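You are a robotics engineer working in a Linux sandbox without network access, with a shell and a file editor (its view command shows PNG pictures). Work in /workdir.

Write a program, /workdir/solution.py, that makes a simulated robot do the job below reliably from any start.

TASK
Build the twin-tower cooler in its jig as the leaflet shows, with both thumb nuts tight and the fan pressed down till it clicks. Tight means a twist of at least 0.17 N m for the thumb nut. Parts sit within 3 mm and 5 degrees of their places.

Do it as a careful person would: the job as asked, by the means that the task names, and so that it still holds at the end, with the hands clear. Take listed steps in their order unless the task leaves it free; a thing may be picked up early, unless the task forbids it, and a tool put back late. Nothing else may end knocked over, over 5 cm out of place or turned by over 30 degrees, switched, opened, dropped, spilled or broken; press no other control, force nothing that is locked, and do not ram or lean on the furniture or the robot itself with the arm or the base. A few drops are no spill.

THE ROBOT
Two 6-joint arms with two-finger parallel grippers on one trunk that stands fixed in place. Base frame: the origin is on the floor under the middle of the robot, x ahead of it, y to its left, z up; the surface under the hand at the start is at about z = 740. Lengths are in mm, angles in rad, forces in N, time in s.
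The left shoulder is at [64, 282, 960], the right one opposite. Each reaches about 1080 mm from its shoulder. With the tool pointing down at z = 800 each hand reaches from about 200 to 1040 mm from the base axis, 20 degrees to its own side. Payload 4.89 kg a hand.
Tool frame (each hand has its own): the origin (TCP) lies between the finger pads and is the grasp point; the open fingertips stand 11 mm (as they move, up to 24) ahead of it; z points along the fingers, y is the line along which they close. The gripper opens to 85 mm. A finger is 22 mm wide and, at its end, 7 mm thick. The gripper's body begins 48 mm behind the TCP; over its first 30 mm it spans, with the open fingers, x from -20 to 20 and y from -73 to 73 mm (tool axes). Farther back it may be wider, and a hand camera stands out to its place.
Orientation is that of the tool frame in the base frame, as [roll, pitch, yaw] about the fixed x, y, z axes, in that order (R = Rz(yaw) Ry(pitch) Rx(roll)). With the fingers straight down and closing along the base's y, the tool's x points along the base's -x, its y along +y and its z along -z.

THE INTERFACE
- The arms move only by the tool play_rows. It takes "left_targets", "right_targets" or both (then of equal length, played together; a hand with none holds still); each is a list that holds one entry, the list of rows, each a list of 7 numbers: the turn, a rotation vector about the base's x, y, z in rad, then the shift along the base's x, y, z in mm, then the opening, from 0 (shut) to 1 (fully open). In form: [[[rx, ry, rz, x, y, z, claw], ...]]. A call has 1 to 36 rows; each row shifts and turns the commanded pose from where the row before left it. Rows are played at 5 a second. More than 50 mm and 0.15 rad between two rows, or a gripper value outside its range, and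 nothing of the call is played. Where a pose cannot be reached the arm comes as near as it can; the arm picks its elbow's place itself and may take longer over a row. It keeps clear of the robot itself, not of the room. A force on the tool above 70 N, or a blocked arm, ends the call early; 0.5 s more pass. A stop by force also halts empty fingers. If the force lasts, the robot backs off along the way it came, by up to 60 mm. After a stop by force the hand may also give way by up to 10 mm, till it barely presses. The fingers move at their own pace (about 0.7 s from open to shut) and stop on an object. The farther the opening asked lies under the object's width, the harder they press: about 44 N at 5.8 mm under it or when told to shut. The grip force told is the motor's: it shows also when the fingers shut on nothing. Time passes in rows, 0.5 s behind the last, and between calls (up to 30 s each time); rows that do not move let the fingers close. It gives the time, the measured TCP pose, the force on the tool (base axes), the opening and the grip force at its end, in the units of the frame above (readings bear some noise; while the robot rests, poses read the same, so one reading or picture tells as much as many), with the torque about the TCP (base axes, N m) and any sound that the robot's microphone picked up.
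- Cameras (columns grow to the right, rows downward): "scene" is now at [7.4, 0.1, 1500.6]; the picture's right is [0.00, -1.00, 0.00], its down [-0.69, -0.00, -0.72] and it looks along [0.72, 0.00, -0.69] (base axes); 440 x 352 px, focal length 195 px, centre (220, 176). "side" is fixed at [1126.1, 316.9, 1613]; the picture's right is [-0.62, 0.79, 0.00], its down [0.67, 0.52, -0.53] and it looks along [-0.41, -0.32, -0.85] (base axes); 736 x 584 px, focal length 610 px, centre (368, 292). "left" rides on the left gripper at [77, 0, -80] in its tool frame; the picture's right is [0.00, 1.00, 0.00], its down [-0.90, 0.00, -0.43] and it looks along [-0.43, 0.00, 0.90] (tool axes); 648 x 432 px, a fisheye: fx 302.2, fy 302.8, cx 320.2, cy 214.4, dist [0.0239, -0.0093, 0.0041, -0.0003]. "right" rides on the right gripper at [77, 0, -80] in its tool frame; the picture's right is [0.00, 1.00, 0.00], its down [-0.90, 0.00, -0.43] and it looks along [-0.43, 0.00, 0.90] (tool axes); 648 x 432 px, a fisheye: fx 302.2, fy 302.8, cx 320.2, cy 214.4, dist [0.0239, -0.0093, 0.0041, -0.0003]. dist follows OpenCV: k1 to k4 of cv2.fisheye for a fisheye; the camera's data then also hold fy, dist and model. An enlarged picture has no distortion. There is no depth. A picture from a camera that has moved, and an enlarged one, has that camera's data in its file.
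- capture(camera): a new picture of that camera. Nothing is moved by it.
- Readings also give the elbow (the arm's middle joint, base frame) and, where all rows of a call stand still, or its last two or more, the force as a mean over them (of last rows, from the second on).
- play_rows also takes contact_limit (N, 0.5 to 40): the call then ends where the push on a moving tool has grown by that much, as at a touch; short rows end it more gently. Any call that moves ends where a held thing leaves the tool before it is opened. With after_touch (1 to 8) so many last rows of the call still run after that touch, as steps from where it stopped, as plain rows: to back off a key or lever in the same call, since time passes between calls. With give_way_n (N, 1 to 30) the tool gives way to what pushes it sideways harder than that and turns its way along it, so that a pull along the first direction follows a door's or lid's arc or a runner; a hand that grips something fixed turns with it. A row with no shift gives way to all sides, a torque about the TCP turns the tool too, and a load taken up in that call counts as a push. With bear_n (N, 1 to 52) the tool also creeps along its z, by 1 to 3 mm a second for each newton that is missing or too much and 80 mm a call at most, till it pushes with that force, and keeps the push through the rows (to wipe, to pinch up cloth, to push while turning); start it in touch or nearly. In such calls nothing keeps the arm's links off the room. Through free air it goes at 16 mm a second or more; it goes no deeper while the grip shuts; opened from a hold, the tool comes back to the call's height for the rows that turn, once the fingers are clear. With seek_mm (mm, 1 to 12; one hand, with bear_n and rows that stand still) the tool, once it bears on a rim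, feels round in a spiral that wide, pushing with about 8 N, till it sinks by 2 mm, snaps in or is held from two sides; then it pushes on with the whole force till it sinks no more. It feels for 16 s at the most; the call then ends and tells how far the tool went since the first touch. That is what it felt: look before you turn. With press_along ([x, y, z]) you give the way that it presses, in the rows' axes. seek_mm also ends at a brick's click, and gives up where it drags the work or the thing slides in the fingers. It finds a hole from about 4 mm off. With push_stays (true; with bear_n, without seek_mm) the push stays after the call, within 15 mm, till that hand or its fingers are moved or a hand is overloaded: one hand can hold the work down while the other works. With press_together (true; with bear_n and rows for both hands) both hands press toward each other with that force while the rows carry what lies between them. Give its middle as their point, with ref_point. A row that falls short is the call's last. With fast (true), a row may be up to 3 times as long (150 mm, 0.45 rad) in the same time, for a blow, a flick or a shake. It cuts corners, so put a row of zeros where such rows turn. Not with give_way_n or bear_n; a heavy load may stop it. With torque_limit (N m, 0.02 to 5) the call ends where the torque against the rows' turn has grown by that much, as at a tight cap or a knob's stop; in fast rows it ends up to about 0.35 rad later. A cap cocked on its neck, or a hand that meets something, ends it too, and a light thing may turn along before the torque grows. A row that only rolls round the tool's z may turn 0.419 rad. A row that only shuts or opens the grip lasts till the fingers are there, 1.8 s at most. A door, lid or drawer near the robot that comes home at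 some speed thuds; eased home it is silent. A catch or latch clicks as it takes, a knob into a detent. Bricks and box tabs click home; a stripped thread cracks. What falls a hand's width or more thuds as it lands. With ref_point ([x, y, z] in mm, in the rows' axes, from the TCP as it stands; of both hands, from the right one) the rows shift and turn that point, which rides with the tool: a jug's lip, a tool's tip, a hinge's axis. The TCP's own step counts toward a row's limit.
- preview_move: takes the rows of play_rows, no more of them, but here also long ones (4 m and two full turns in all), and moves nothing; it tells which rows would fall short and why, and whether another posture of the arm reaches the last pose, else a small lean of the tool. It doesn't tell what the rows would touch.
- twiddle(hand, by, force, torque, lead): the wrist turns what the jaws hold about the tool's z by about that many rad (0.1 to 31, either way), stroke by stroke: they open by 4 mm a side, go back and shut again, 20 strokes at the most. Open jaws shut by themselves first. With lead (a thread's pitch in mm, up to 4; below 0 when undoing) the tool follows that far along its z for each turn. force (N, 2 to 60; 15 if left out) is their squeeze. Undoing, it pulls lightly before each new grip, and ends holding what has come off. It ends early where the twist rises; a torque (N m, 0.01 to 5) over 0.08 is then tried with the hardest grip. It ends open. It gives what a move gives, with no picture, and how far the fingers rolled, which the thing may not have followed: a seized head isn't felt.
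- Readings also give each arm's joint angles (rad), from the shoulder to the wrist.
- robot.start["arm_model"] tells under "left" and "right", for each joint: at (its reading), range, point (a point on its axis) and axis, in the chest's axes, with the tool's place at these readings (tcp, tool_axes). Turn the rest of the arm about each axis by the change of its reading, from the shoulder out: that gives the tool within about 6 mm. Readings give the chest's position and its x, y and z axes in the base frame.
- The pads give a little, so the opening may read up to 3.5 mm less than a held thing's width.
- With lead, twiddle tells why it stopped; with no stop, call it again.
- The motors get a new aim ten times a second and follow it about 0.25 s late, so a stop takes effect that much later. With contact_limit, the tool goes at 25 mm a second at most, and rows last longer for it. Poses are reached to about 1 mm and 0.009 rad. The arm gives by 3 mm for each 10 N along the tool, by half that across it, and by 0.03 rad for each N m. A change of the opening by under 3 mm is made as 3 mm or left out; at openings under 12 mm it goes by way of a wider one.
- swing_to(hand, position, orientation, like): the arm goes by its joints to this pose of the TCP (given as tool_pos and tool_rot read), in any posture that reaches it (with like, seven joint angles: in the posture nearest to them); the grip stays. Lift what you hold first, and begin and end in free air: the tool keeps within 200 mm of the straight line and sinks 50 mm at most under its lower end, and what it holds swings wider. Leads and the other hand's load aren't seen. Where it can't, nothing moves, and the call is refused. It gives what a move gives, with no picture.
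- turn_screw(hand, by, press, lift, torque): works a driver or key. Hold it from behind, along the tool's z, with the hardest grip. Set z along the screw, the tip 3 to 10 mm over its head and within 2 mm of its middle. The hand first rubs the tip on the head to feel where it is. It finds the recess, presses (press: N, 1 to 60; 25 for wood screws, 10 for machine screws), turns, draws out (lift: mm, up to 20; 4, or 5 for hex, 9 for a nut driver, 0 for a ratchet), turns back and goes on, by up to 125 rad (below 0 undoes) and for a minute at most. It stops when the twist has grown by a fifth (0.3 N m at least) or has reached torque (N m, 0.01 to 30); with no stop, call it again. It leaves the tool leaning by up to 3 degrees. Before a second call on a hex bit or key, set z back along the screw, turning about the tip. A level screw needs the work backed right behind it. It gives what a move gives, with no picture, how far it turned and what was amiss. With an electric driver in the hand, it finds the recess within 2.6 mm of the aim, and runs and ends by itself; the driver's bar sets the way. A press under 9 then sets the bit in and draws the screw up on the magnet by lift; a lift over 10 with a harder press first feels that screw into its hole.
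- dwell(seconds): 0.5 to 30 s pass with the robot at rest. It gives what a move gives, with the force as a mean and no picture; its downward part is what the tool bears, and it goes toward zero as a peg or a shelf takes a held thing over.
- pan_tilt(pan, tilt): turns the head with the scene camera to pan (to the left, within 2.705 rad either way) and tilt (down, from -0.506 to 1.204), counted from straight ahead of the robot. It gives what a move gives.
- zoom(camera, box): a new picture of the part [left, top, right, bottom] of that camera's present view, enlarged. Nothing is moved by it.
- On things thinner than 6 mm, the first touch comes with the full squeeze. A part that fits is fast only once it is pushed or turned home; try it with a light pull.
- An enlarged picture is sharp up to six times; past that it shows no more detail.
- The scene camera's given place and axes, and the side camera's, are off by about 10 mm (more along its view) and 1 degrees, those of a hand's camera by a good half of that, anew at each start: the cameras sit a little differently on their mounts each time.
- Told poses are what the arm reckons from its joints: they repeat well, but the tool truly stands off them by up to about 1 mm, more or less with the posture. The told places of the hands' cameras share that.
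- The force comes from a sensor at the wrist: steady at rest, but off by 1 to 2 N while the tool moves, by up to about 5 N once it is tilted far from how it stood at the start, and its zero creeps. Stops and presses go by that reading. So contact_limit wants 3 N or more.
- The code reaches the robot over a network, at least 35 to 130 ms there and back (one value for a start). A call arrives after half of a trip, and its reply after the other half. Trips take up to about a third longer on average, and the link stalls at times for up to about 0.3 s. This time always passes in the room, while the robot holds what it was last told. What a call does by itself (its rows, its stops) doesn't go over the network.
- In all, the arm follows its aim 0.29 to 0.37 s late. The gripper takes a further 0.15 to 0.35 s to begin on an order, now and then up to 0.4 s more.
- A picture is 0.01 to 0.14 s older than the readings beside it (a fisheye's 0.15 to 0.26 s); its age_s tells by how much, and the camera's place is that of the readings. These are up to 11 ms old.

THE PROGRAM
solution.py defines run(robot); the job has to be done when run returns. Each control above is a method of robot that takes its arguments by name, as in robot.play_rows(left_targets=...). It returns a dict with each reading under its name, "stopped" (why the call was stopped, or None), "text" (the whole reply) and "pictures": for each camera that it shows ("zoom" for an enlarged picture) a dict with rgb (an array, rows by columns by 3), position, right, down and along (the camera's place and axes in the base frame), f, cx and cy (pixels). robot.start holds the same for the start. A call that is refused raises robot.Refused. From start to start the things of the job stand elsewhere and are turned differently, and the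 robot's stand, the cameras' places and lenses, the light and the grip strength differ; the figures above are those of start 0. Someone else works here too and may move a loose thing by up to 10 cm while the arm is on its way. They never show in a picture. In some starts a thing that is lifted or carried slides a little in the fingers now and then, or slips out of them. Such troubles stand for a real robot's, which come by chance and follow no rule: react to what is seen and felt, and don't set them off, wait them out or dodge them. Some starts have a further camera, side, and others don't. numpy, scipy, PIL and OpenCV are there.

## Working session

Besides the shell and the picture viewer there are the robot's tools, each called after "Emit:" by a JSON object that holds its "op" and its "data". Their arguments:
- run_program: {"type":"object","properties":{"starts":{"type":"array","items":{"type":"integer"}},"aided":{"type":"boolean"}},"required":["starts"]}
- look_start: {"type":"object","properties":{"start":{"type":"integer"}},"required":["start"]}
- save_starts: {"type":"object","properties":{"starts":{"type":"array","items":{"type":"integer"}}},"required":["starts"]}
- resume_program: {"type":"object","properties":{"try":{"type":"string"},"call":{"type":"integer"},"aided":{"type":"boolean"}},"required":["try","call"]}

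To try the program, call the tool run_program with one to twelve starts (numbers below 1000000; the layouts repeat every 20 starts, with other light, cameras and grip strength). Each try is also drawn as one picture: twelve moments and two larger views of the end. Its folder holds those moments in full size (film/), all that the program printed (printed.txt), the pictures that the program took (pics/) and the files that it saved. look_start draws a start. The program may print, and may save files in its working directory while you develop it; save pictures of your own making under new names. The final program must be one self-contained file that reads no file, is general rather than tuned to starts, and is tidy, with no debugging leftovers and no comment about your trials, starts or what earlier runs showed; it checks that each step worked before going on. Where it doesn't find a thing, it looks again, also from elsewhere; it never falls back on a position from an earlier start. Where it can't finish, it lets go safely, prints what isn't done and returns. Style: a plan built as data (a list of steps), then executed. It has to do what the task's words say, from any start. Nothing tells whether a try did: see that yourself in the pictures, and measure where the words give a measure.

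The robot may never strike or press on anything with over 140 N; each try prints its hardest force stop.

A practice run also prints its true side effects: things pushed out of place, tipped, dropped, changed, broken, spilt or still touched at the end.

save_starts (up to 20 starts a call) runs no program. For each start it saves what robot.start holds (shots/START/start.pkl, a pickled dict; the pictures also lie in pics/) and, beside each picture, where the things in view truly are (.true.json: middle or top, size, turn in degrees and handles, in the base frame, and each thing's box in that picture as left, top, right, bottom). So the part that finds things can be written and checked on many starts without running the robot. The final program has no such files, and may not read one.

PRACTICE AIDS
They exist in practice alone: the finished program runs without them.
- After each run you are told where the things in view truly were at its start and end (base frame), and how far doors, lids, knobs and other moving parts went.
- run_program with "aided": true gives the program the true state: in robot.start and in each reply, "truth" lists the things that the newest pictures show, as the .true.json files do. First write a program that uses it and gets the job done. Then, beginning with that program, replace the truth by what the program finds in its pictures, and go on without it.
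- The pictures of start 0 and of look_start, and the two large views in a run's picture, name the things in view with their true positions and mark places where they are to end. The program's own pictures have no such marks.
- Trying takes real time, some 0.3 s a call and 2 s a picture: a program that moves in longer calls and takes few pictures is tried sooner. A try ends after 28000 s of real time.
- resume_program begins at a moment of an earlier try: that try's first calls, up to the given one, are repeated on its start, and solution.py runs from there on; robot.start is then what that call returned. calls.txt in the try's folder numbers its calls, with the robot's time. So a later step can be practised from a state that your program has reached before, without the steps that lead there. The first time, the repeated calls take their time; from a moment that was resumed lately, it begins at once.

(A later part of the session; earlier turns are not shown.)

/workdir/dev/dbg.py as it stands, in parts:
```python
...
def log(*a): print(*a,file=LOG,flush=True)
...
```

Emit:
{"op": "run_program", "data": {"starts": [200,201,203,204,205,207,208,212,213,216,218,219]}}

```text
start 200: the program ran to its end; ended at 531 s after 185 calls; force stops 0; side effects: none; picture: runs/019_start200/film.png
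truly, at the start (base frame, mm): grooved base middle [645.0, -44.0, 754.0], turned -91.0 degrees; clamp block middle [654.0, 48.0, 750.0], turned 82.0 degrees; u-shaped heat pipe middle [858.0, 272.0, 801.0], turned -90.0 degrees; u-shaped heat pipe middle [924.0, 272.0, 801.0], turned -90.0 degrees; fin pack middle [652.0, -182.0, 755.0], turned -87.0 degrees; fin pack middle [965.0, -12.0, 755.0], turned -100.0 degrees; fin pack middle [866.0, -122.0, 755.0], turned 8.0 degrees; fin pack middle [987.0, -231.0, 755.0], turned -96.0 degrees; tower cover middle [857.0, -346.0, 747.0], turned 26.0 degrees; tower cover middle [776.0, -223.0, 747.0], turned 98.0 degrees; thumb nut middle [642.0, -363.0, 751.0], turned 132.0 degrees; thumb nut middle [640.0, -260.0, 751.0], turned 11.0 degrees; tower fan middle [754.0, 160.0, 775.0], turned -24.0 degrees; fan rest middle [716.0, 168.0, 753.0], turned -59.0 degrees
truly, at the end (base frame, mm): grooved base middle [778.0, 71.0, 759.0], turned 91.0 degrees; clamp block middle [679.0, -68.0, 750.0], turned 90.0 degrees; u-shaped heat pipe middle [858.0, 272.0, 801.0], turned -90.0 degrees; u-shaped heat pipe middle [924.0, 272.0, 801.0], turned -90.0 degrees; fin pack middle [652.0, -182.0, 755.0], turned -87.0 degrees; fin pack middle [965.0, -12.0, 755.0], turned -100.0 degrees; fin pack middle [866.0, -122.0, 755.0], turned 8.0 degrees; fin pack middle [987.0, -231.0, 755.0], turned -96.0 degrees; tower cover middle [857.0, -346.0, 747.0], turned 26.0 degrees; tower cover middle [776.0, -223.0, 747.0], turned 98.0 degrees; thumb nut middle [642.0, -363.0, 751.0], turned 132.0 degrees; thumb nut middle [640.0, -260.0, 751.0], turned 11.0 degrees; tower fan middle [677.0, 310.0, 759.0], turned 0.0 degrees
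Setback: test drop
Setback: the grooved base cannot be gripped
Setback: the grooved base cannot be gripped
Setback: the grooved base cannot be gripped
Setback: the grooved base cannot be gripped
Setback: the grooved base cannot be gripped
Not done: mount grooved base, mount heat pipe, mount clamp block, mount thumb nut, run down thumb nut, tighten thumb nut, mount fin pack, mount tower cover, mount fan, press fan

start 201: the program ran to its end; ended at 1474 s after 451 calls; force stops 0; side effects: none; picture: runs/019_start201/film.png
truly, at the start (base frame, mm): grooved base middle [486.0, 369.0, 754.0], turned 1.0 degrees; clamp block middle [532.0, 116.0, 750.0], turned -83.0 degrees; u-shaped heat pipe middle [650.0, 421.0, 801.0], turned -98.0 degrees; u-shaped heat pipe middle [716.0, 412.0, 801.0], turned -98.0 degrees; fin pack middle [854.0, -143.0, 755.0], turned -143.0 degrees; fin pack middle [515.0, 2.0, 755.0], turned -108.0 degrees; fin pack middle [733.0, -87.0, 755.0], turned 113.0 degrees; fin pack middle [740.0, -174.0, 755.0], turned -88.0 degrees; tower cover middle [650.0, -225.0, 747.0], turned -129.0 degrees; tower cover middle [527.0, -142.0, 747.0], turned -32.0 degrees; thumb nut middle [610.0, -57.0, 751.0], turned 179.0 degrees; thumb nut middle [498.0, 221.0, 751.0], turned 42.0 degrees; tower fan middle [762.0, 118.0, 766.0], turned -16.0 degrees; fan rest middle [560.0, 365.0, 753.0], turned -90.0 degrees; pipe holder middle [694.0, 415.0, 760.0], turned -98.0 degrees
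truly, at the end (base frame, mm): grooved base middle [680.0, 150.0, 764.0], turned -90.0 degrees; clamp block middle [680.0, 150.0, 770.0], turned -89.0 degrees; u-shaped heat pipe middle [669.0, 150.0, 809.0], turned 90.0 degrees; u-shaped heat pipe middle [691.0, 150.0, 809.0], turned -90.0 degrees; fin pack middle [681.0, 104.0, 839.0], turned -90.0 degrees; fin pack middle [681.0, 196.0, 809.0], turned -90.0 degrees; fin pack middle [681.0, 104.0, 809.0], turned 89.0 degrees; fin pack middle [681.0, 196.0, 839.0], turned -90.0 degrees; tower cover middle [680.0, 104.0, 861.0], turned -90.0 degrees; tower cover middle [680.0, 196.0, 861.0], turned -90.0 degrees; thumb nut middle [713.0, 150.0, 781.0], turned 73.0 degrees; thumb nut middle [647.0, 150.0, 781.0], turned -106.0 degrees; tower fan middle [680.0, 150.0, 823.0], turned 90.0 degrees; fan rest middle [558.0, 372.0, 753.0], turned -84.0 degrees
Setback: test drop
Setback: test drop
Setback: test drop
The cooler is built.

start 203: the program did not end by itself; ended at 289 s after 107 calls; force stops 0; side effects: tow pipe1 is still touched; picture: runs/019_start203/film.png
truly, at the start (base frame, mm): grooved base middle [645.0, 172.0, 754.0], turned -62.0 degrees; clamp block middle [647.0, 32.0, 750.0], turned -133.0 degrees; u-shaped heat pipe middle [765.0, 325.0, 801.0], turned -54.0 degrees; u-shaped heat pipe middle [818.0, 364.0, 801.0], turned -54.0 degrees; fin pack middle [756.0, -48.0, 755.0], turned -3.0 degrees; fin pack middle [783.0, -282.0, 755.0], turned 37.0 degrees; fin pack middle [872.0, -15.0, 755.0], turned 38.0 degrees; fin pack middle [865.0, -160.0, 755.0], turned -7.0 degrees; tower cover middle [621.0, -96.0, 747.0], turned 99.0 degrees; tower cover middle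 [706.0, -304.0, 747.0], turned -1.0 degrees; thumb nut middle [588.0, 295.0, 751.0], turned -156.0 degrees; thumb nut middle [679.0, 106.0, 751.0], turned -177.0 degrees; tower fan middle [914.0, 72.0, 759.0], turned 52.0 degrees; fan rest middle [660.0, 315.0, 753.0], turned -90.0 degrees; pipe holder middle [801.0, 351.0, 760.0], turned -54.0 degrees
truly, at the end (base frame, mm): grooved base middle [780.0, 100.0, 764.0], turned 90.0 degrees; clamp block middle [647.0, 32.0, 750.0], turned -133.0 degrees; u-shaped heat pipe middle [792.0, 100.0, 809.0], turned -90.0 degrees; u-shaped heat pipe middle [613.0, 187.0, 774.0], turned 150.0 degrees; fin pack middle [756.0, -48.0, 755.0], turned -3.0 degrees; fin pack middle [783.0, -282.0, 755.0], turned 37.0 degrees; fin pack middle [872.0, -15.0, 755.0], turned 38.0 degrees; fin pack middle [865.0, -160.0, 755.0], turned -7.0 degrees; tower cover middle [621.0, -96.0, 747.0], turned 99.0 degrees; tower cover middle [706.0, -304.0, 747.0], turned -1.0 degrees; thumb nut middle [588.0, 295.0, 751.0], turned -156.0 degrees; thumb nut middle [679.0, 106.0, 751.0], turned -177.0 degrees; tower fan middle [914.0, 72.0, 759.0], turned 52.0 degrees; fan rest middle [660.0, 315.0, 753.0], turned -90.0 degrees; pipe holder middle [801.0, 351.0, 760.0], turned -54.0 degrees; cooler leaflet middle [1062.0, 66.0, 873.0], turned -97.0 degrees
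Setback: test drop

start 204: the program ran to its end; ended at 1537 s after 471 calls; force stops 0; side effects: none; picture: runs/019_start204/film.png
truly, at the start (base frame, mm): grooved base middle [661.0, -59.0, 754.0], turned 37.0 degrees; clamp block middle [684.0, 52.0, 750.0], turned -86.0 degrees; u-shaped heat pipe middle [805.0, 230.0, 801.0], turned -85.0 degrees; u-shaped heat pipe middle [871.0, 236.0, 801.0], turned -85.0 degrees; fin pack middle [932.0, -115.0, 755.0], turned 180.0 degrees; fin pack middle [994.0, -253.0, 755.0], turned 148.0 degrees; fin pack middle [804.0, -165.0, 755.0], turned 135.0 degrees; fin pack middle [643.0, -183.0, 755.0], turned -178.0 degrees; tower cover middle [765.0, -437.0, 747.0], turned -151.0 degrees; tower cover middle [769.0, -320.0, 747.0], turned 89.0 degrees; thumb nut middle [976.0, -26.0, 751.0], turned -151.0 degrees; thumb nut middle [923.0, -43.0, 751.0], turned 107.0 degrees; tower fan middle [650.0, 175.0, 769.0], turned -100.0 degrees; fan rest middle [676.0, 230.0, 753.0], turned -100.0 degrees; pipe holder middle [849.0, 234.0, 760.0], turned -85.0 degrees
truly, at the end (base frame, mm): grooved base middle [752.0, 5.0, 751.0], turned 179.0 degrees; clamp block middle [706.0, -102.0, 750.0], turned -92.0 degrees; u-shaped heat pipe middle [805.0, 230.0, 801.0], turned -85.0 degrees; u-shaped heat pipe middle [871.0, 236.0, 801.0], turned -85.0 degrees; fin pack middle [932.0, -115.0, 755.0], turned 180.0 degrees; fin pack middle [994.0, -253.0, 755.0], turned 148.0 degrees; fin pack middle [804.0, -165.0, 755.0], turned 135.0 degrees; fin pack middle [643.0, -183.0, 755.0], turned -178.0 degrees; tower cover middle [765.0, -437.0, 747.0], turned -151.0 degrees; tower cover middle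 [769.0, -320.0, 747.0], turned 89.0 degrees; thumb nut middle [976.0, -26.0, 751.0], turned -151.0 degrees; thumb nut middle [923.0, -43.0, 751.0], turned 107.0 degrees; tower fan middle [650.0, 175.0, 769.0], turned -100.0 degrees
Setback: test drop
Setback: the grooved base does not get to its seat
Setback: the clamp block did not come free
Setback: the fingers missed the clamp block
Setback: no grooved base is to be seen
Setback: no grooved base is to be seen
Not done: mount grooved base, mount heat pipe, mount clamp block, mount thumb nut, run down thumb nut, tighten thumb nut, mount fin pack, mount tower cover, mount fan, press fan

start 205: the program ran to its end; ended at 1565 s after 532 calls; force stops 0; side effects: none; picture: runs/019_start205/film.png
truly, at the start (base frame, mm): grooved base middle [656.0, 138.0, 754.0], turned -18.0 degrees; clamp block middle [585.0, 115.0, 750.0], turned 179.0 degrees; u-shaped heat pipe middle [773.0, 355.0, 801.0], turned -97.0 degrees; u-shaped heat pipe middle [839.0, 347.0, 801.0], turned -97.0 degrees; fin pack middle [750.0, -10.0, 755.0], turned -71.0 degrees; fin pack middle [939.0, -131.0, 755.0], turned 83.0 degrees; fin pack middle [741.0, -101.0, 755.0], turned -154.0 degrees; fin pack middle [851.0, -140.0, 755.0], turned 51.0 degrees; tower cover middle [697.0, -187.0, 747.0], turned 5.0 degrees; tower cover middle [613.0, -32.0, 747.0], turned -31.0 degrees; thumb nut middle [854.0, 39.0, 751.0], turned 20.0 degrees; thumb nut middle [873.0, 242.0, 751.0], turned 43.0 degrees; tower fan middle [618.0, 417.0, 759.0], turned 33.0 degrees; fan rest middle [644.0, 350.0, 753.0], turned -65.0 degrees
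truly, at the end (base frame, mm): grooved base middle [781.0, 150.0, 764.0], turned -90.0 degrees; clamp block middle [585.0, 115.0, 750.0], turned 179.0 degrees; u-shaped heat pipe middle [758.0, 112.0, 771.0], turned 104.0 degrees; u-shaped heat pipe middle [742.0, 194.0, 773.0], turned -113.0 degrees; fin pack middle [750.0, -10.0, 755.0], turned -71.0 degrees; fin pack middle [939.0, -131.0, 755.0], turned 83.0 degrees; fin pack middle [741.0, -101.0, 755.0], turned -154.0 degrees; fin pack middle [851.0, -140.0, 755.0], turned 51.0 degrees; tower cover middle [697.0, -187.0, 747.0], turned 5.0 degrees; tower cover middle [613.0, -32.0, 747.0], turned -31.0 degrees; thumb nut middle [854.0, 39.0, 751.0], turned 20.0 degrees; thumb nut middle [622.0, 220.0, 751.0], turned 57.0 degrees; tower fan middle [618.0, 417.0, 759.0], turned 33.0 degrees
Setback: test drop
Setback: test drop
Setback: the heat pipe does not go in
Setback: the heat pipe does not go in
Setback: the heat pipe does not go in
Setback: the heat pipe cannot be gripped
Setback: the heat pipe cannot be gripped
Setback: the heat pipe cannot be gripped
Setback: the heat pipe cannot be gripped
Setback: the heat pipe cannot be gripped
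Setback: the heat pipe cannot be gripped
Not done: mount heat pipe, mount clamp block, mount thumb nut, run down thumb nut, tighten thumb nut, mount fin pack, mount tower cover, mount fan, press fan

start 207: the program ran to its end; ended at 1200 s after 366 calls; force stops 0; side effects: tow clamp was dropped, not set down; tow nut0 was dropped, not set down; tow pipe0 was dropped, not set down; picture: runs/019_start207/film.png
truly, at the start (base frame, mm): grooved base middle [504.0, 232.0, 754.0], turned 152.0 degrees; clamp block middle [414.0, 208.0, 750.0], turned 27.0 degrees; u-shaped heat pipe middle [656.0, 361.0, 801.0], turned -116.0 degrees; u-shaped heat pipe middle [716.0, 332.0, 801.0], turned -116.0 degrees; fin pack middle [456.0, -11.0, 755.0], turned -131.0 degrees; fin pack middle [657.0, -90.0, 755.0], turned 62.0 degrees; fin pack middle [544.0, -155.0, 755.0], turned 47.0 degrees; fin pack middle [646.0, -215.0, 755.0], turned -40.0 degrees; tower cover middle [740.0, -67.0, 747.0], turned -175.0 degrees; tower cover middle [442.0, 85.0, 747.0], turned -91.0 degrees; thumb nut middle [734.0, 76.0, 751.0], turned -144.0 degrees; thumb nut middle [746.0, -144.0, 751.0], turned 121.0 degrees; tower fan middle [446.0, 367.0, 760.0], turned -178.0 degrees; fan rest middle [537.0, 371.0, 753.0], turned -103.0 degrees; pipe holder middle [696.0, 342.0, 760.0], turned -116.0 degrees; cooler leaflet middle [920.0, 86.0, 873.0], turned -83.0 degrees
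truly, at the end (base frame, mm): grooved base middle [630.0, 100.0, 764.0], turned 91.0 degrees; clamp block middle [630.0, 100.0, 770.0], turned -89.0 degrees; u-shaped heat pipe middle [619.0, 100.0, 809.0], turned -90.0 degrees; u-shaped heat pipe middle [641.0, 100.0, 809.0], turned -90.0 degrees; fin pack middle [456.0, -11.0, 755.0], turned -131.0 degrees; fin pack middle [657.0, -90.0, 755.0], turned 62.0 degrees; fin pack middle [544.0, -155.0, 755.0], turned 47.0 degrees; fin pack middle [646.0, -215.0, 755.0], turned -40.0 degrees; tower cover middle [740.0, -67.0, 747.0], turned -175.0 degrees; tower cover middle [442.0, 85.0, 747.0], turned -91.0 degrees; thumb nut middle [703.0, 101.0, 752.0], turned 159.0 degrees; thumb nut middle [597.0, 100.0, 781.0], turned 22.0 degrees; tower fan middle [446.0, 367.0, 760.0], turned -178.0 degrees; fan rest middle [537.0, 371.0, 753.0], turned -103.0 degrees
Setback: test drop
Setback: test drop
Setback: test drop
Setback: the thumb nut cannot be gripped
Setback: the thumb nut cannot be gripped
Setback: the thumb nut cannot be gripped
Setback: the thumb nut cannot be gripped
Setback: the thumb nut cannot be gripped
Setback: the thumb nut cannot be gripped
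Not done: mount thumb nut, run down thumb nut, tighten thumb nut, mount fin pack, mount tower cover, mount fan, press fan

start 208: the program ran to its end; ended at 1399 s after 406 calls; force stops 0; side effects: none; picture: runs/019_start208/film.png
truly, at the start (base frame, mm): grooved base middle [848.0, 41.0, 754.0], turned -162.0 degrees; clamp block middle [583.0, -5.0, 750.0], turned 25.0 degrees; u-shaped heat pipe middle [767.0, 233.0, 801.0], turned -82.0 degrees; u-shaped heat pipe middle [833.0, 242.0, 801.0], turned -82.0 degrees; fin pack middle [828.0, -162.0, 755.0], turned 143.0 degrees; fin pack middle [807.0, -276.0, 755.0], turned 158.0 degrees; fin pack middle [852.0, -49.0, 755.0], turned -94.0 degrees; fin pack middle [855.0, -365.0, 755.0], turned 177.0 degrees; tower cover middle [642.0, -351.0, 747.0], turned 134.0 degrees; tower cover middle [762.0, -429.0, 747.0], turned -132.0 degrees; thumb nut middle [505.0, 49.0, 751.0], turned -114.0 degrees; thumb nut middle [732.0, -235.0, 751.0], turned 137.0 degrees; tower fan middle [521.0, 154.0, 768.0], turned -109.0 degrees; fan rest middle [577.0, 209.0, 753.0], turned -109.0 degrees; pipe holder middle [811.0, 239.0, 760.0], turned -82.0 degrees
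truly, at the end (base frame, mm): grooved base middle [730.0, 0.0, 764.0], turned -89.0 degrees; clamp block middle [730.0, 0.0, 770.0], turned 91.0 degrees; u-shaped heat pipe middle [741.0, 0.0, 809.0], turned 90.0 degrees; u-shaped heat pipe middle [719.0, 0.0, 809.0], turned -90.0 degrees; fin pack middle [730.0, -46.0, 809.0], turned 90.0 degrees; fin pack middle [730.0, 46.0, 839.0], turned 90.0 degrees; fin pack middle [730.0, 46.0, 809.0], turned -90.0 degrees; fin pack middle [730.0, -46.0, 839.0], turned 90.0 degrees; tower cover middle [730.0, 46.0, 861.0], turned 90.0 degrees; tower cover middle [730.0, -46.0, 861.0], turned -90.0 degrees; thumb nut middle [697.0, -1.0, 781.0], turned -38.0 degrees; thumb nut middle [763.0, 0.0, 781.0], turned -152.0 degrees; tower fan middle [730.0, 0.0, 823.0], turned -90.0 degrees
Setback: test drop
Setback: test drop
The cooler is built.

start 212: the program ran to its end; ended at 1347 s after 398 calls; force stops 0; side effects: none; picture: runs/019_start212/film.png
truly, at the start (base frame, mm): grooved base middle [415.0, 151.0, 754.0], turned 180.0 degrees; clamp block middle [474.0, 13.0, 750.0], turned -167.0 degrees; u-shaped heat pipe middle [644.0, 229.0, 801.0], turned -117.0 degrees; u-shaped heat pipe middle [702.0, 198.0, 801.0], turned -117.0 degrees; fin pack middle [735.0, -274.0, 755.0], turned -164.0 degrees; fin pack middle [452.0, -113.0, 755.0], turned 65.0 degrees; fin pack middle [601.0, -266.0, 755.0], turned 39.0 degrees; fin pack middle [759.0, 69.0, 755.0], turned -23.0 degrees; tower cover middle [574.0, -147.0, 747.0], turned 140.0 degrees; tower cover middle [742.0, -114.0, 747.0], turned 91.0 degrees; thumb nut middle [552.0, -49.0, 751.0], turned -144.0 degrees; thumb nut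 middle [433.0, -179.0, 751.0], turned -8.0 degrees; tower fan middle [525.0, 144.0, 775.0], turned -58.0 degrees; pipe holder middle [683.0, 208.0, 760.0], turned -117.0 degrees; fan rest middle [500.0, 181.0, 753.0], turned -97.0 degrees; cooler leaflet middle [925.0, 41.0, 873.0], turned -91.0 degrees
truly, at the end (base frame, mm): grooved base middle [401.0, 147.0, 751.0], turned -17.0 degrees; clamp block middle [474.0, 13.0, 750.0], turned -167.0 degrees; u-shaped heat pipe middle [644.0, 229.0, 801.0], turned -117.0 degrees; u-shaped heat pipe middle [702.0, 198.0, 801.0], turned -117.0 degrees; fin pack middle [735.0, -274.0, 755.0], turned -164.0 degrees; fin pack middle [452.0, -113.0, 755.0], turned 65.0 degrees; fin pack middle [601.0, -266.0, 755.0], turned 39.0 degrees; fin pack middle [759.0, 69.0, 755.0], turned -23.0 degrees; tower cover middle [574.0, -147.0, 747.0], turned 140.0 degrees; tower cover middle [742.0, -114.0, 747.0], turned 91.0 degrees; thumb nut middle [503.0, -219.0, 751.0], turned -135.0 degrees; thumb nut middle [433.0, -179.0, 751.0], turned -8.0 degrees; tower fan middle [525.0, 132.0, 773.0], turned -97.0 degrees
Setback: test drop
Setback: the right arm did not get there (None)
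Setback: no grooved base is to be seen
Setback: no grooved base is to be seen
Setback: no grooved base is to be seen
Setback: no grooved base is to be seen
Not done: mount grooved base, mount heat pipe, mount clamp block, mount thumb nut, run down thumb nut, tighten thumb nut, mount fin pack, mount tower cover, mount fan, press fan

start 213: the program ran to its end; ended at 1574 s after 463 calls; force stops 0; side effects: none; picture: runs/019_start213/film.png
truly, at the start (base frame, mm): grooved base middle [518.0, -205.0, 754.0], turned -157.0 degrees; clamp block middle [518.0, 16.0, 750.0], turned -31.0 degrees; u-shaped heat pipe middle [688.0, 166.0, 801.0], turned -64.0 degrees; u-shaped heat pipe middle [747.0, 195.0, 801.0], turned -64.0 degrees; fin pack middle [624.0, -195.0, 755.0], turned 175.0 degrees; fin pack middle [686.0, -362.0, 755.0], turned -130.0 degrees; fin pack middle [535.0, -332.0, 755.0], turned 121.0 degrees; fin pack middle [768.0, -198.0, 755.0], turned -46.0 degrees; tower cover middle [575.0, -86.0, 747.0], turned 63.0 degrees; tower cover middle [791.0, -315.0, 747.0], turned -179.0 degrees; thumb nut middle [514.0, -450.0, 751.0], turned -158.0 degrees; thumb nut middle [632.0, -293.0, 751.0], turned 20.0 degrees; tower fan middle [762.0, -46.0, 767.0], turned -2.0 degrees; fan rest middle [560.0, 165.0, 753.0], turned -90.0 degrees; pipe holder middle [728.0, 185.0, 760.0], turned -64.0 degrees; cooler leaflet middle [950.0, -8.0, 873.0], turned -87.0 degrees
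truly, at the end (base frame, mm): grooved base middle [680.0, -50.0, 764.0], turned -89.0 degrees; clamp block middle [681.0, -50.0, 770.0], turned 90.0 degrees; u-shaped heat pipe middle [669.0, -50.0, 809.0], turned -90.0 degrees; u-shaped heat pipe middle [691.0, -50.0, 809.0], turned -90.0 degrees; fin pack middle [681.0, -4.0, 809.0], turned 90.0 degrees; fin pack middle [681.0, -4.0, 839.0], turned -90.0 degrees; fin pack middle [681.0, -96.0, 839.0], turned 90.0 degrees; fin pack middle [681.0, -96.0, 809.0], turned -90.0 degrees; tower cover middle [680.0, -4.0, 861.0], turned 90.0 degrees; tower cover middle [681.0, -96.0, 861.0], turned -91.0 degrees; thumb nut middle [713.0, -50.0, 781.0], turned -81.0 degrees; thumb nut middle [647.0, -50.0, 781.0], turned 94.0 degrees; tower fan middle [681.0, -50.0, 823.0], turned -90.0 degrees
Setback: the fan is not where it was
Setback: test drop
Setback: test drop
Setback: test drop
The cooler is built.

start 216: the program ran to its end; ended at 2083 s after 640 calls; force stops 0; side effects: tow pack2 was dropped, not set down; tow nut0 was dropped, not set down; tow fan was dropped, not set down; picture: runs/019_start216/film.png
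truly, at the start (base frame, mm): grooved base middle [662.0, 47.0, 754.0], turned 62.0 degrees; clamp block middle [693.0, -158.0, 750.0], turned -144.0 degrees; u-shaped heat pipe middle [829.0, 244.0, 801.0], turned -87.0 degrees; u-shaped heat pipe middle [895.0, 247.0, 801.0], turned -87.0 degrees; fin pack middle [725.0, -323.0, 755.0], turned -148.0 degrees; fin pack middle [952.0, -62.0, 755.0], turned 2.0 degrees; fin pack middle [779.0, -171.0, 755.0], turned -9.0 degrees; fin pack middle [934.0, -332.0, 755.0], turned 89.0 degrees; tower cover middle [958.0, -155.0, 747.0], turned 33.0 degrees; tower cover middle [633.0, -271.0, 747.0], turned -139.0 degrees; thumb nut middle [744.0, -253.0, 751.0], turned 33.0 degrees; thumb nut middle [616.0, -107.0, 751.0], turned 156.0 degrees; tower fan middle [875.0, -6.0, 775.0], turned -16.0 degrees; fan rest middle [710.0, 215.0, 753.0], turned -90.0 degrees; pipe holder middle [874.0, 246.0, 760.0], turned -87.0 degrees
truly, at the end (base frame, mm): grooved base middle [830.0, 0.0, 764.0], turned 91.0 degrees; clamp block middle [830.0, 0.0, 770.0], turned -89.0 degrees; u-shaped heat pipe middle [841.0, 0.0, 809.0], turned -90.0 degrees; u-shaped heat pipe middle [819.0, 0.0, 809.0], turned -90.0 degrees; fin pack middle [830.0, 46.0, 839.0], turned -90.0 degrees; fin pack middle [830.0, 46.0, 809.0], turned -90.0 degrees; fin pack middle [830.0, -46.0, 809.0], turned 90.0 degrees; fin pack middle [830.0, -46.0, 839.0], turned 91.0 degrees; tower cover middle [831.0, 46.0, 861.0], turned 91.0 degrees; tower cover middle [830.0, -46.0, 861.0], turned -90.0 degrees; thumb nut middle [863.0, 0.0, 781.0], turned -86.0 degrees; thumb nut middle [797.0, 0.0, 781.0], turned -122.0 degrees; tower fan middle [830.0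, 0.0, 823.0], turned -90.0 degrees
Setback: test drop
Setback: test drop
Setback: the right arm did not get there (None)
Setback: test drop
Setback: test drop
Setback: test drop
Setback: the right arm did not get there (None)
The cooler is built.

start 218: the program ran to its end; ended at 1784 s after 556 calls; force stops 0; side effects: none; picture: runs/019_start218/film.png
truly, at the start (base frame, mm): grooved base middle [650.0, 210.0, 754.0], turned -88.0 degrees; clamp block middle [532.0, 107.0, 750.0], turned -6.0 degrees; u-shaped heat pipe middle [694.0, 311.0, 801.0], turned -88.0 degrees; u-shaped heat pipe middle [760.0, 314.0, 801.0], turned -88.0 degrees; fin pack middle [769.0, -87.0, 755.0], turned -64.0 degrees; fin pack middle [852.0, 66.0, 755.0], turned 4.0 degrees; fin pack middle [835.0, 172.0, 755.0], turned -127.0 degrees; fin pack middle [921.0, -242.0, 755.0], turned 62.0 degrees; tower cover middle [673.0, -54.0, 747.0], turned -57.0 degrees; tower cover middle [725.0, -220.0, 747.0], turned 121.0 degrees; thumb nut middle [594.0, 71.0, 751.0], turned -123.0 degrees; thumb nut middle [639.0, -157.0, 751.0], turned -19.0 degrees; tower fan middle [548.0, 399.0, 761.0], turned 82.0 degrees; fan rest middle [575.0, 324.0, 753.0], turned -92.0 degrees; pipe holder middle [739.0, 313.0, 760.0], turned -88.0 degrees
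truly, at the end (base frame, mm): grooved base middle [730.0, 100.0, 764.0], turned 91.0 degrees; clamp block middle [730.0, 100.0, 770.0], turned 90.0 degrees; u-shaped heat pipe middle [741.0, 100.0, 809.0], turned -90.0 degrees; u-shaped heat pipe middle [719.0, 100.0, 809.0], turned -90.0 degrees; fin pack middle [731.0, 54.0, 809.0], turned -90.0 degrees; fin pack middle [730.0, 146.0, 809.0], turned 90.0 degrees; fin pack middle [730.0, 146.0, 839.0], turned -90.0 degrees; fin pack middle [731.0, 54.0, 839.0], turned 90.0 degrees; tower cover middle [729.0, 146.0, 861.0], turned -90.0 degrees; tower cover middle [730.0, 54.0, 861.0], turned 90.0 degrees; thumb nut middle [697.0, 99.0, 781.0], turned -129.0 degrees; thumb nut middle [763.0, 100.0, 781.0], turned 20.0 degrees; tower fan middle [730.0, 100.0, 823.0], turned -90.0 degrees; fan rest middle [575.0, 324.0, 753.0], turned -92.0 degrees
Setback: test drop
Setback: test drop
Setback: test drop
Setback: test drop
The cooler is built.

start 219: the program did not end by itself; ended at 163 s after 72 calls; force stops 0; side effects: tow pipe0 is still touched; picture: runs/019_start219/film.png
truly, at the start (base frame, mm): grooved base middle [558.0, 263.0, 754.0], turned 27.0 degrees; clamp block middle [473.0, 210.0, 750.0], turned 163.0 degrees; u-shaped heat pipe middle [653.0, 415.0, 801.0], turned -103.0 degrees; u-shaped heat pipe middle [717.0, 400.0, 801.0], turned -103.0 degrees; fin pack middle [644.0, -3.0, 755.0], turned 102.0 degrees; fin pack middle [605.0, -168.0, 755.0], turned -48.0 degrees; fin pack middle [479.0, -146.0, 755.0], turned -82.0 degrees; fin pack middle [865.0, -195.0, 755.0], turned 131.0 degrees; tower cover middle [748.0, -71.0, 747.0], turned 46.0 degrees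; tower cover middle [617.0, -298.0, 747.0], turned -6.0 degrees; thumb nut middle [656.0, 293.0, 751.0], turned 39.0 degrees; thumb nut middle [526.0, -55.0, 751.0], turned -25.0 degrees; tower fan middle [485.0, 86.0, 759.0], turned 175.0 degrees; pipe holder middle [696.0, 405.0, 760.0], turned -103.0 degrees; fan rest middle [560.0, 365.0, 753.0], turned -90.0 degrees
truly, at the end (base frame, mm): grooved base middle [680.0, 150.0, 764.0], turned 90.0 degrees; clamp block middle [473.0, 210.0, 750.0], turned 163.0 degrees; u-shaped heat pipe middle [669.0, 150.0, 873.0], turned -90.0 degrees; u-shaped heat pipe middle [691.0, 150.0, 809.0], turned -90.0 degrees; fin pack middle [644.0, -3.0, 755.0], turned 102.0 degrees; fin pack middle [605.0, -168.0, 755.0], turned -48.0 degrees; fin pack middle [479.0, -146.0, 755.0], turned -82.0 degrees; fin pack middle [865.0, -195.0, 755.0], turned 131.0 degrees; tower cover middle [748.0, -71.0, 747.0], turned 46.0 degrees; tower cover middle [617.0, -298.0, 747.0], turned -6.0 degrees; thumb nut middle [656.0, 293.0, 751.0], turned 39.0 degrees; thumb nut middle [526.0, -55.0, 751.0], turned -25.0 degrees; tower fan middle [485.0, 86.0, 759.0], turned 175.0 degrees; cooler leaflet middle [946.0, 84.0, 873.0], turned -99.0 degrees; fan rest middle [560.0, 365.0, 753.0], turned -90.0 degrees; pipe holder middle [696.0, 405.0, 760.0], turned -103.0 degrees
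```

```bash
cd /workdir; for s in 203 219; do echo "== $s"; tail -5 runs/019_start$s/printed.txt; tail -6 runs/019_start$s/log.txt | cut -c1-260; tail -3 runs/019_start$s/calls.txt | cut -c1-200; done; free -m; du -sh runs; df -h /workdir | tail -1
```

```text
== 203
Setback: test drop
  [278.9] l play n=9 {'contact_limit': 8.0} -> [715.6 193.1 775.2] [-17.6 -19.1 -76.5] F[-0.3  0.3  0.5] M0.03 w18.3 g0.0  
  [280.2] l play n=1  -> [715.6 193.1 775.1] [-17.6 -19.1 -76.5] F[0.2 0.2 0.3] M0.02 w8.1 g51.4  
  [281.4] l play n=2  -> [715.6 193.1 775.1] [-17.6 -19.1 -76.5] F[0.  0.4 0.4] M0.03 w8.1 g50.8  
  [282.8] l play n=3 {'contact_limit': 15} -> [715.3 193.1 790.3] [-17.6 -19.1 -76.5] F[-0.3  1.1 -0.2] M0.0 w8.1 g50.9  
> set_down
  [288.4] l play n=24  -> [648.3 157.2 797.1] [  8.  -13.7  59.8] F[-0.5 -0.7  1.3] M-0.01 w8.1 g50.5  
105 282.8 s play_rows
106 288.4 s play_rows
107 288.6 s zoom
== 219
  [154.7] l play n=9 {'contact_limit': 8.0} -> [642.6 369.9 844.2] [  0.2  -0.3 -13.4] F[0.3 0.  0. ] M0.01 w18.5 g0.0  
  [156.2] l play n=1  -> [642.6 369.9 843.9] [  0.1  -0.3 -13.4] F[ 0.   0.3 -0.3] M0.01 w7.9 g52.1  
  [157.3] l play n=2  -> [642.6 369.9 844. ] [  0.1  -0.3 -13.4] F[ 0.2  0.2 -0.2] M0.01 w7.9 g51.7  
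  [159.4] l play n=7 {'contact_limit': 15} -> [642.2 369.8 879.1] [  0.1  -0.3 -13.4] F[ 0.1 -0.1 -1.2] M-0.03 w7.9 g51.7  
> insert heat pipe
  [163.0] l play n=14  -> [669.5 103.2 914.7] [-0.   0.2  0. ] F[ 0.2  0.3 -0.6] M0.02 w7.9 g51.9  
70 159.4 s play_rows
71 163.0 s play_rows
72 163.0 s zoom
               total        used        free      shared  buff/cache   available
Mem:            3984         323        3715          13         139        3661
Swap:              0           0           0
4.0G	runs
/dev/vda        252G  5.6G   76G   7% /
```

```bash
cd /workdir && cat > dev/brief.sh <<'E'
#!/bin/sh
# brief.sh RUNDIR [from line] : the events of a run
grep -n "SETBACK\|DROPPED\|stock \|plan \|will drop" $1/log.txt | awk -F: -v a=${2:-0} '$1>=a' | sed 's/  */ /g; s/\[ /[/g; s/aflet\[[^]]*\]t0 //; s/older\[[^]]*\]t0 //; s/rest\[[^]]*\]t0 //; s/\(cover\|pack\)\[[^]]*\]t0 //g; s/\. / /g; s/\.\]/]/g' | cut -c1-${3:-230}
E
chmod +x dev/brief.sh; for s in 200 204 212; do echo "== $s"; dev/brief.sh runs/019_start$s | head -34; done
```

```text
== 200
1:will drop [(0, 'grooved base'), (4, 'thumb nut')]
33: stock pipe[858 272 802]t1 pipe[924 272 801]t1 fan[754 160 775]t90 block[655 47 749]t0 base[645 -44 754]t0 b nut[641 -260 751]t0 b nut[642 -363 751]t0 DOUBTS [] 88s
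36: plan fan left w60.0 from [755 161 789] [-0 -0 67] to [678.7 310 772.5] [0 -0 0] final=True 4.8s
53: plan grooved base left w72 from [645 -44 767] [-0 0 89] to [830.3 49.9 777.7] [-0 0 90] final=True 9.5s
64:!! DROPPED at row 6
65:!! SETBACK test drop
81: stock pipe[924 272 801]t1 pipe[858 272 802]t1 fan[678 310 759]t90 block[655 47 749]t0 b nut[641 -260 751]t0 b nut[642 -364 751]t0 base[779 70 758]t156 DOUBTS [array([779., 70., 758])] 64s
87: stock pipe[924 272 801]t1 pipe[858 272 802]t1 fan[678 310 759]t90 block[655 48 750]t0 b nut[641 -260 751]t0 b nut[642 -364 751]t0 base[778 71 758]t156 DOUBTS [array([778., 71., 758])] 296s
89: plan grooved base None 2.6s
91: plan clamp block left w8 from [655 48 775] [0 0 -8] to [680 -67.5 775.3] [0 0 -0] final=True 10.0s
108: plan grooved base None 1.3s
109:!! SETBACK the grooved base cannot be gripped
125: stock pipe[858 272 802]t1 pipe[924 272 801]t0 fan[678 310 759]t90 base[779 70 758]t156 b nut[641 -260 751]t0 b nut[643 -364 751]t0 block[680 -68 749]t0 DOUBTS [array([680., -68., 749])] 254s
130: stock pipe[858 272 802]t1 pipe[924 272 801]t0 fan[678 310 759]t90 base[779 70 758]t155 b nut[641 -260 751]t0 b nut[643 -364 751]t0 block[680 -68 749]t0 DOUBTS [array([680., -68., 749])] 197s
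132: plan grooved base None 3.7s
133:!! SETBACK the grooved base cannot be gripped
149: stock pipe[858 272 802]t1 pipe[924 272 802]t1 fan[678 310 758]t90 block[680 -68 750]t0 base[779 70 758]t156 b nut[641 -260 751]t0 b nut[643 -364 751]t0 DOUBTS [] 14s
151: plan grooved base None 1.6s
152:!! SETBACK the grooved base cannot be gripped
168: stock pipe[924 273 802]t1 pipe[858 272 802]t1 fan[678 310 759]t90 block[680 -68 749]t0 base[779 70 758]t155 b nut[641 -260 751]t0 b nut[642 -364 751]t0 DOUBTS [] 6s
170: plan grooved base None 1.2s
171:!! SETBACK the grooved base cannot be gripped
187: stock pipe[858 272 802]t1 pipe[924 273 802]t0 fan[678 310 759]t90 block[680 -68 749]t0 base[778 70 758]t156 b nut[641 -260 751]t0 b nut[643 -363 751]t0 DOUBTS [] 16s
189: plan grooved base None 1.3s
190:!! SETBACK the grooved base cannot be gripped
== 204
1:will drop [(0, 'grooved base'), (2, 'heat pipe'), (11, 'fin pack'), (15, 'tower cover')]
33: stock pipe[805 230 802]t1 pipe[871 237 803]t1 fan[651 175 769]t82 block[684 51 749]t0 base[662 -59 754]t0 b nut[976 -26 750]t0 b nut[924 -44 750]t0 DOUBTS [] 72s
35: plan grooved base left w72 from [662 -59 767] [-0 0 37] to [830.1 0.3 777.7] [-0 0 90] final=True 8.1s
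46:!! DROPPED at row 5
47:!! SETBACK test drop
63: stock pipe[871 237 802]t1 pipe[805 230 799]t5 fan[651 175 769]t81 block[676 48 749]t0 b nut[924 -44 750]t0 b nut[976 -27 750]t0 base[752 5 750]t128 DOUBTS [array([752., 5., 750])] 101s
69: stock pipe[871 237 802]t1 pipe[805 230 799]t5 fan[650 175 770]t82 block[676 48 750]t0 b nut[924 -43 750]t0 b nut[976 -27 750]t0 DOUBTS [array([752., 6., 752])] MISSING 183s
84: stock pipe[871 237 802]t1 fan[651 175 769]t82 block[676 49 750]t0 b nut[924 -43 750]t0 b nut[976 -26 750]t0 pipe[805 230 802]t1 base[752 6 751]t128 DOUBTS [array([805., 230., 802]), array([752., 6., 751])] 484s
89: stock pipe[871 237 802]t0 pipe[805 230 802]t0 fan[651 175 769]t82 block[676 48 750]t0 b nut[924 -43 750]t0 b nut[976 -26 750]t0 base[752 6 751]t128 DOUBTS [array([752., 6., 751])] 238s
91: plan grooved base None 2.8s
93: plan clamp block left w8 from [676 48 775] [-0 0 2] to [652.5 -65 775.3] [0 0 -0] final=True 5.4s
110: plan grooved base None 15.4s
112: plan clamp block left w8 from [652 -65 775] [0 0 -0] to [652.5 30 775.3] [0 0 -0] final=True 3.1s
129: plan grooved base None 5.1s
131: plan clamp block left w8 from [652 30 775] [0 0 -0] to [652.5 -70 775.3] [0 0 -0] final=True 1.9s
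148: plan grooved base None 7.8s
150: plan clamp block left w8 from [652 -70 775] [-0 0 90] to [652.5 25 775.3] [0 0 0] final=True 1.1s
167: plan grooved base None 7.4s
169: plan clamp block left w8 from [652 25 775] [0 0 -90] to [677.5 -87.5 775.3] [0 0 -0] final=True 2.2s
186: plan grooved base None 16.5s
188: plan clamp block left w8 from [678 -88 775] [0 0 -0] to [652.5 17.5 775.3] [0 0 -0] final=True 3.4s
205: plan grooved base None 7.6s
207: plan clamp block left w8 from [652 18 775] [-0 0 90] to [660 -77.5 775.3] [0 0 0] final=True 1.5s
224: plan grooved base None 14.3s
226: plan clamp block left w8 from [660 -78 775] [0 0 -90] to [652.5 42.5 775.3] [0 0 -0] final=True 2.4s
243: plan grooved base None 8.0s
245: plan clamp block left w8 from [652 42 775] [-0 0 90] to [652.5 -65 775.3] [0 0 0] final=True 1.4s
262: plan grooved base None 8.1s
264: plan clamp block left w36 from [652 -95 765] [0 0 -90] to [685 52.5 764.9] [0 0 -0] final=True 4.1s
281:!! SETBACK the grooved base does not get to its seat
297: stock pipe[871 237 803]t1 pipe[805 230 797]t1 fan[651 175 769]t82 b nut[924 -44 750]t0 b nut[976 -27 750]t0 block[656 51 749]t0 base[752 5 750]t128 DOUBTS [array([656., 51., 749]), array([752., 5., 750])] 69s
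306: stock pipe[871 237 803]t1 pipe[805 230 796]t1 fan[651 175 770]t82 b nut[924 -43 750]t0 b nut[976 -27 750]t0 block[656 52 750]t0 base[752 6 751]t128 DOUBTS [array([656., 52., 750]), array([752., 6., 751])] 188s
308: plan grooved base None 8.2s
310: plan clamp block left w8 from [656 52 775] [0 0 -0] to [652.5 -65 775.3] [0 0 -0] final=True 1.4s
== 212
1:will drop [(0, 'grooved base'), (2, 'heat pipe'), (3, 'clamp block'), (14, 'tower cover'), (15, 'tower cover')]
33: stock pipe[703 199 802]t0 fan[525 144 776]t88 block[474 12 749]t0 base[415 152 755]t0 b nut[433 -180 751]t0 b nut[553 -49 751]t0 DOUBTS [] MISSING 193s
48: stock pipe[703 199 802]t0 pipe[645 229 800]t1 fan[525 144 776]t89 block[474 13 750]t0 base[415 151 755]t0 b nut[433 -180 751]t0 b nut[553 -49 751]t0 DOUBTS [] 352s
51: plan thumb nut left w23.6 from [553 -49 769] [0 0 -9] to [505 -217.5 769.3] [0 0 0] final=True 6.0s
68: plan grooved base left w72 from [415 151 768] [0 0 -0] to [630.6 0.6 777.7] [0 0 -90] final=True 3.0s
79:!! DROPPED at row 3
80:!! SETBACK test drop
96: stock pipe[703 199 803]t0 block[475 12 749]t0 b nut[434 -180 751]t0 b nut[503 -219 751]t0 fan[525 133 772]t102 base[642 227 771]t60 DOUBTS [array([642., 242., 806]), array([525., 133., 772]), array([642., 227., 771])] MISSING 
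121: stock pipe[703 199 802]t0 pipe[644 229 802]t0 block[474 13 750]t0 b nut[434 -180 751]t0 b nut[503 -219 751]t0 fan[526 133 773]t102 base[402 148 751]t128 DOUBTS [array([526., 133., 773]), array([402., 148., 751])] 285s
126: stock pipe[703 199 802]t0 pipe[644 229 802]t0 block[474 13 750]t0 b nut[434 -180 751]t0 b nut[503 -219 751]t0 fan[526 133 773]t102 base[402 148 751]t128 DOUBTS [array([526., 133., 773]), array([402., 148., 751])] 236s
128: plan grooved base right w10 from [398 172 779] [-33 -24 70] to [496.8 -349.2 786.6] [0 0 -30] final=False 2.0s
133:!! SETBACK the right arm did not get there (None)
150: stock pipe[703 199 802]t1 fan[526 133 773]t102 block[475 12 750]t0 b nut[434 -180 752]t0 b nut[503 -219 751]t0 pipe[645 230 801]t1 DOUBTS [array([645., 230., 801]), array([409., 145., 758])] MISSING 74s
172: stock pipe[703 199 803]t0 pipe[644 229 802]t0 fan[525 133 773]t102 block[475 13 750]t0 b nut[434 -180 751]t0 b nut[503 -219 750]t0 DOUBTS [array([407., 146., 758])] MISSING 86s
174:!! SETBACK no grooved base is to be seen
189: stock pipe[703 199 802]t1 fan[525 132 773]t102 block[475 12 750]t0 b nut[433 -180 751]t0 b nut[503 -219 750]t0 base[641 227 772]t61 DOUBTS [array([641., 246., 812]), array([641., 227., 772])] MISSING 48s
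211: stock pipe[703 199 802]t0 pipe[644 229 802]t0 fan[525 133 773]t101 block[474 13 750]t0 b nut[433 -180 751]t0 b nut[503 -219 750]t0 DOUBTS [array([397., 149., 751])] MISSING 29s
216: stock pipe[703 199 802]t0 pipe[644 229 802]t0 fan[525 133 773]t102 block[474 13 750]t0 b nut[433 -180 751]t0 b nut[503 -219 750]t0 DOUBTS [array([405., 140., 761])] MISSING 44s
218:!! SETBACK no grooved base is to be seen
233: stock pipe[703 199 802]t1 fan[525 133 772]t102 block[474 12 750]t0 b nut[434 -180 751]t0 b nut[503 -220 750]t0 base[640 228 770]t67 DOUBTS [array([640., 242., 814]), array([640., 228., 770])] MISSING 67s
255: stock pipe[703 199 803]t0 pipe[644 229 801]t0 fan[525 133 773]t102 block[474 13 750]t0 b nut[434 -180 751]t0 b nut[503 -219 750]t0 DOUBTS [array([396., 150., 752])] MISSING 31s
260: stock pipe[703 199 803]t0 pipe[644 229 802]t0 fan[525 133 773]t102 block[474 13 750]t0 b nut[434 -180 751]t0 b nut[503 -219 750]t0 DOUBTS [array([407., 147., 758])] MISSING 48s
262:!! SETBACK no grooved base is to be seen
277: stock pipe[703 199 802]t0 fan[526 132 772]t102 block[475 12 750]t0 b nut[434 -180 752]t0 b nut[503 -219 750]t0 base[642 226 771]t60 DOUBTS [array([640., 241., 799]), array([642., 226., 771])] MISSING 42s
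299: stock pipe[703 199 802]t0 pipe[644 229 802]t0 fan[525 133 773]t101 block[474 13 750]t0 b nut[434 -180 752]t0 b nut[503 -219 750]t0 DOUBTS [array([397., 150., 751])] MISSING 38s
304: stock pipe[703 199 802]t0 pipe[644 229 802]t0 fan[525 133 773]t102 block[475 13 750]t0 b nut[434 -180 752]t0 b nut[503 -219 750]t0 DOUBTS [array([407., 147., 758])] MISSING 42s
306:!! SETBACK no grooved base is to be seen
```

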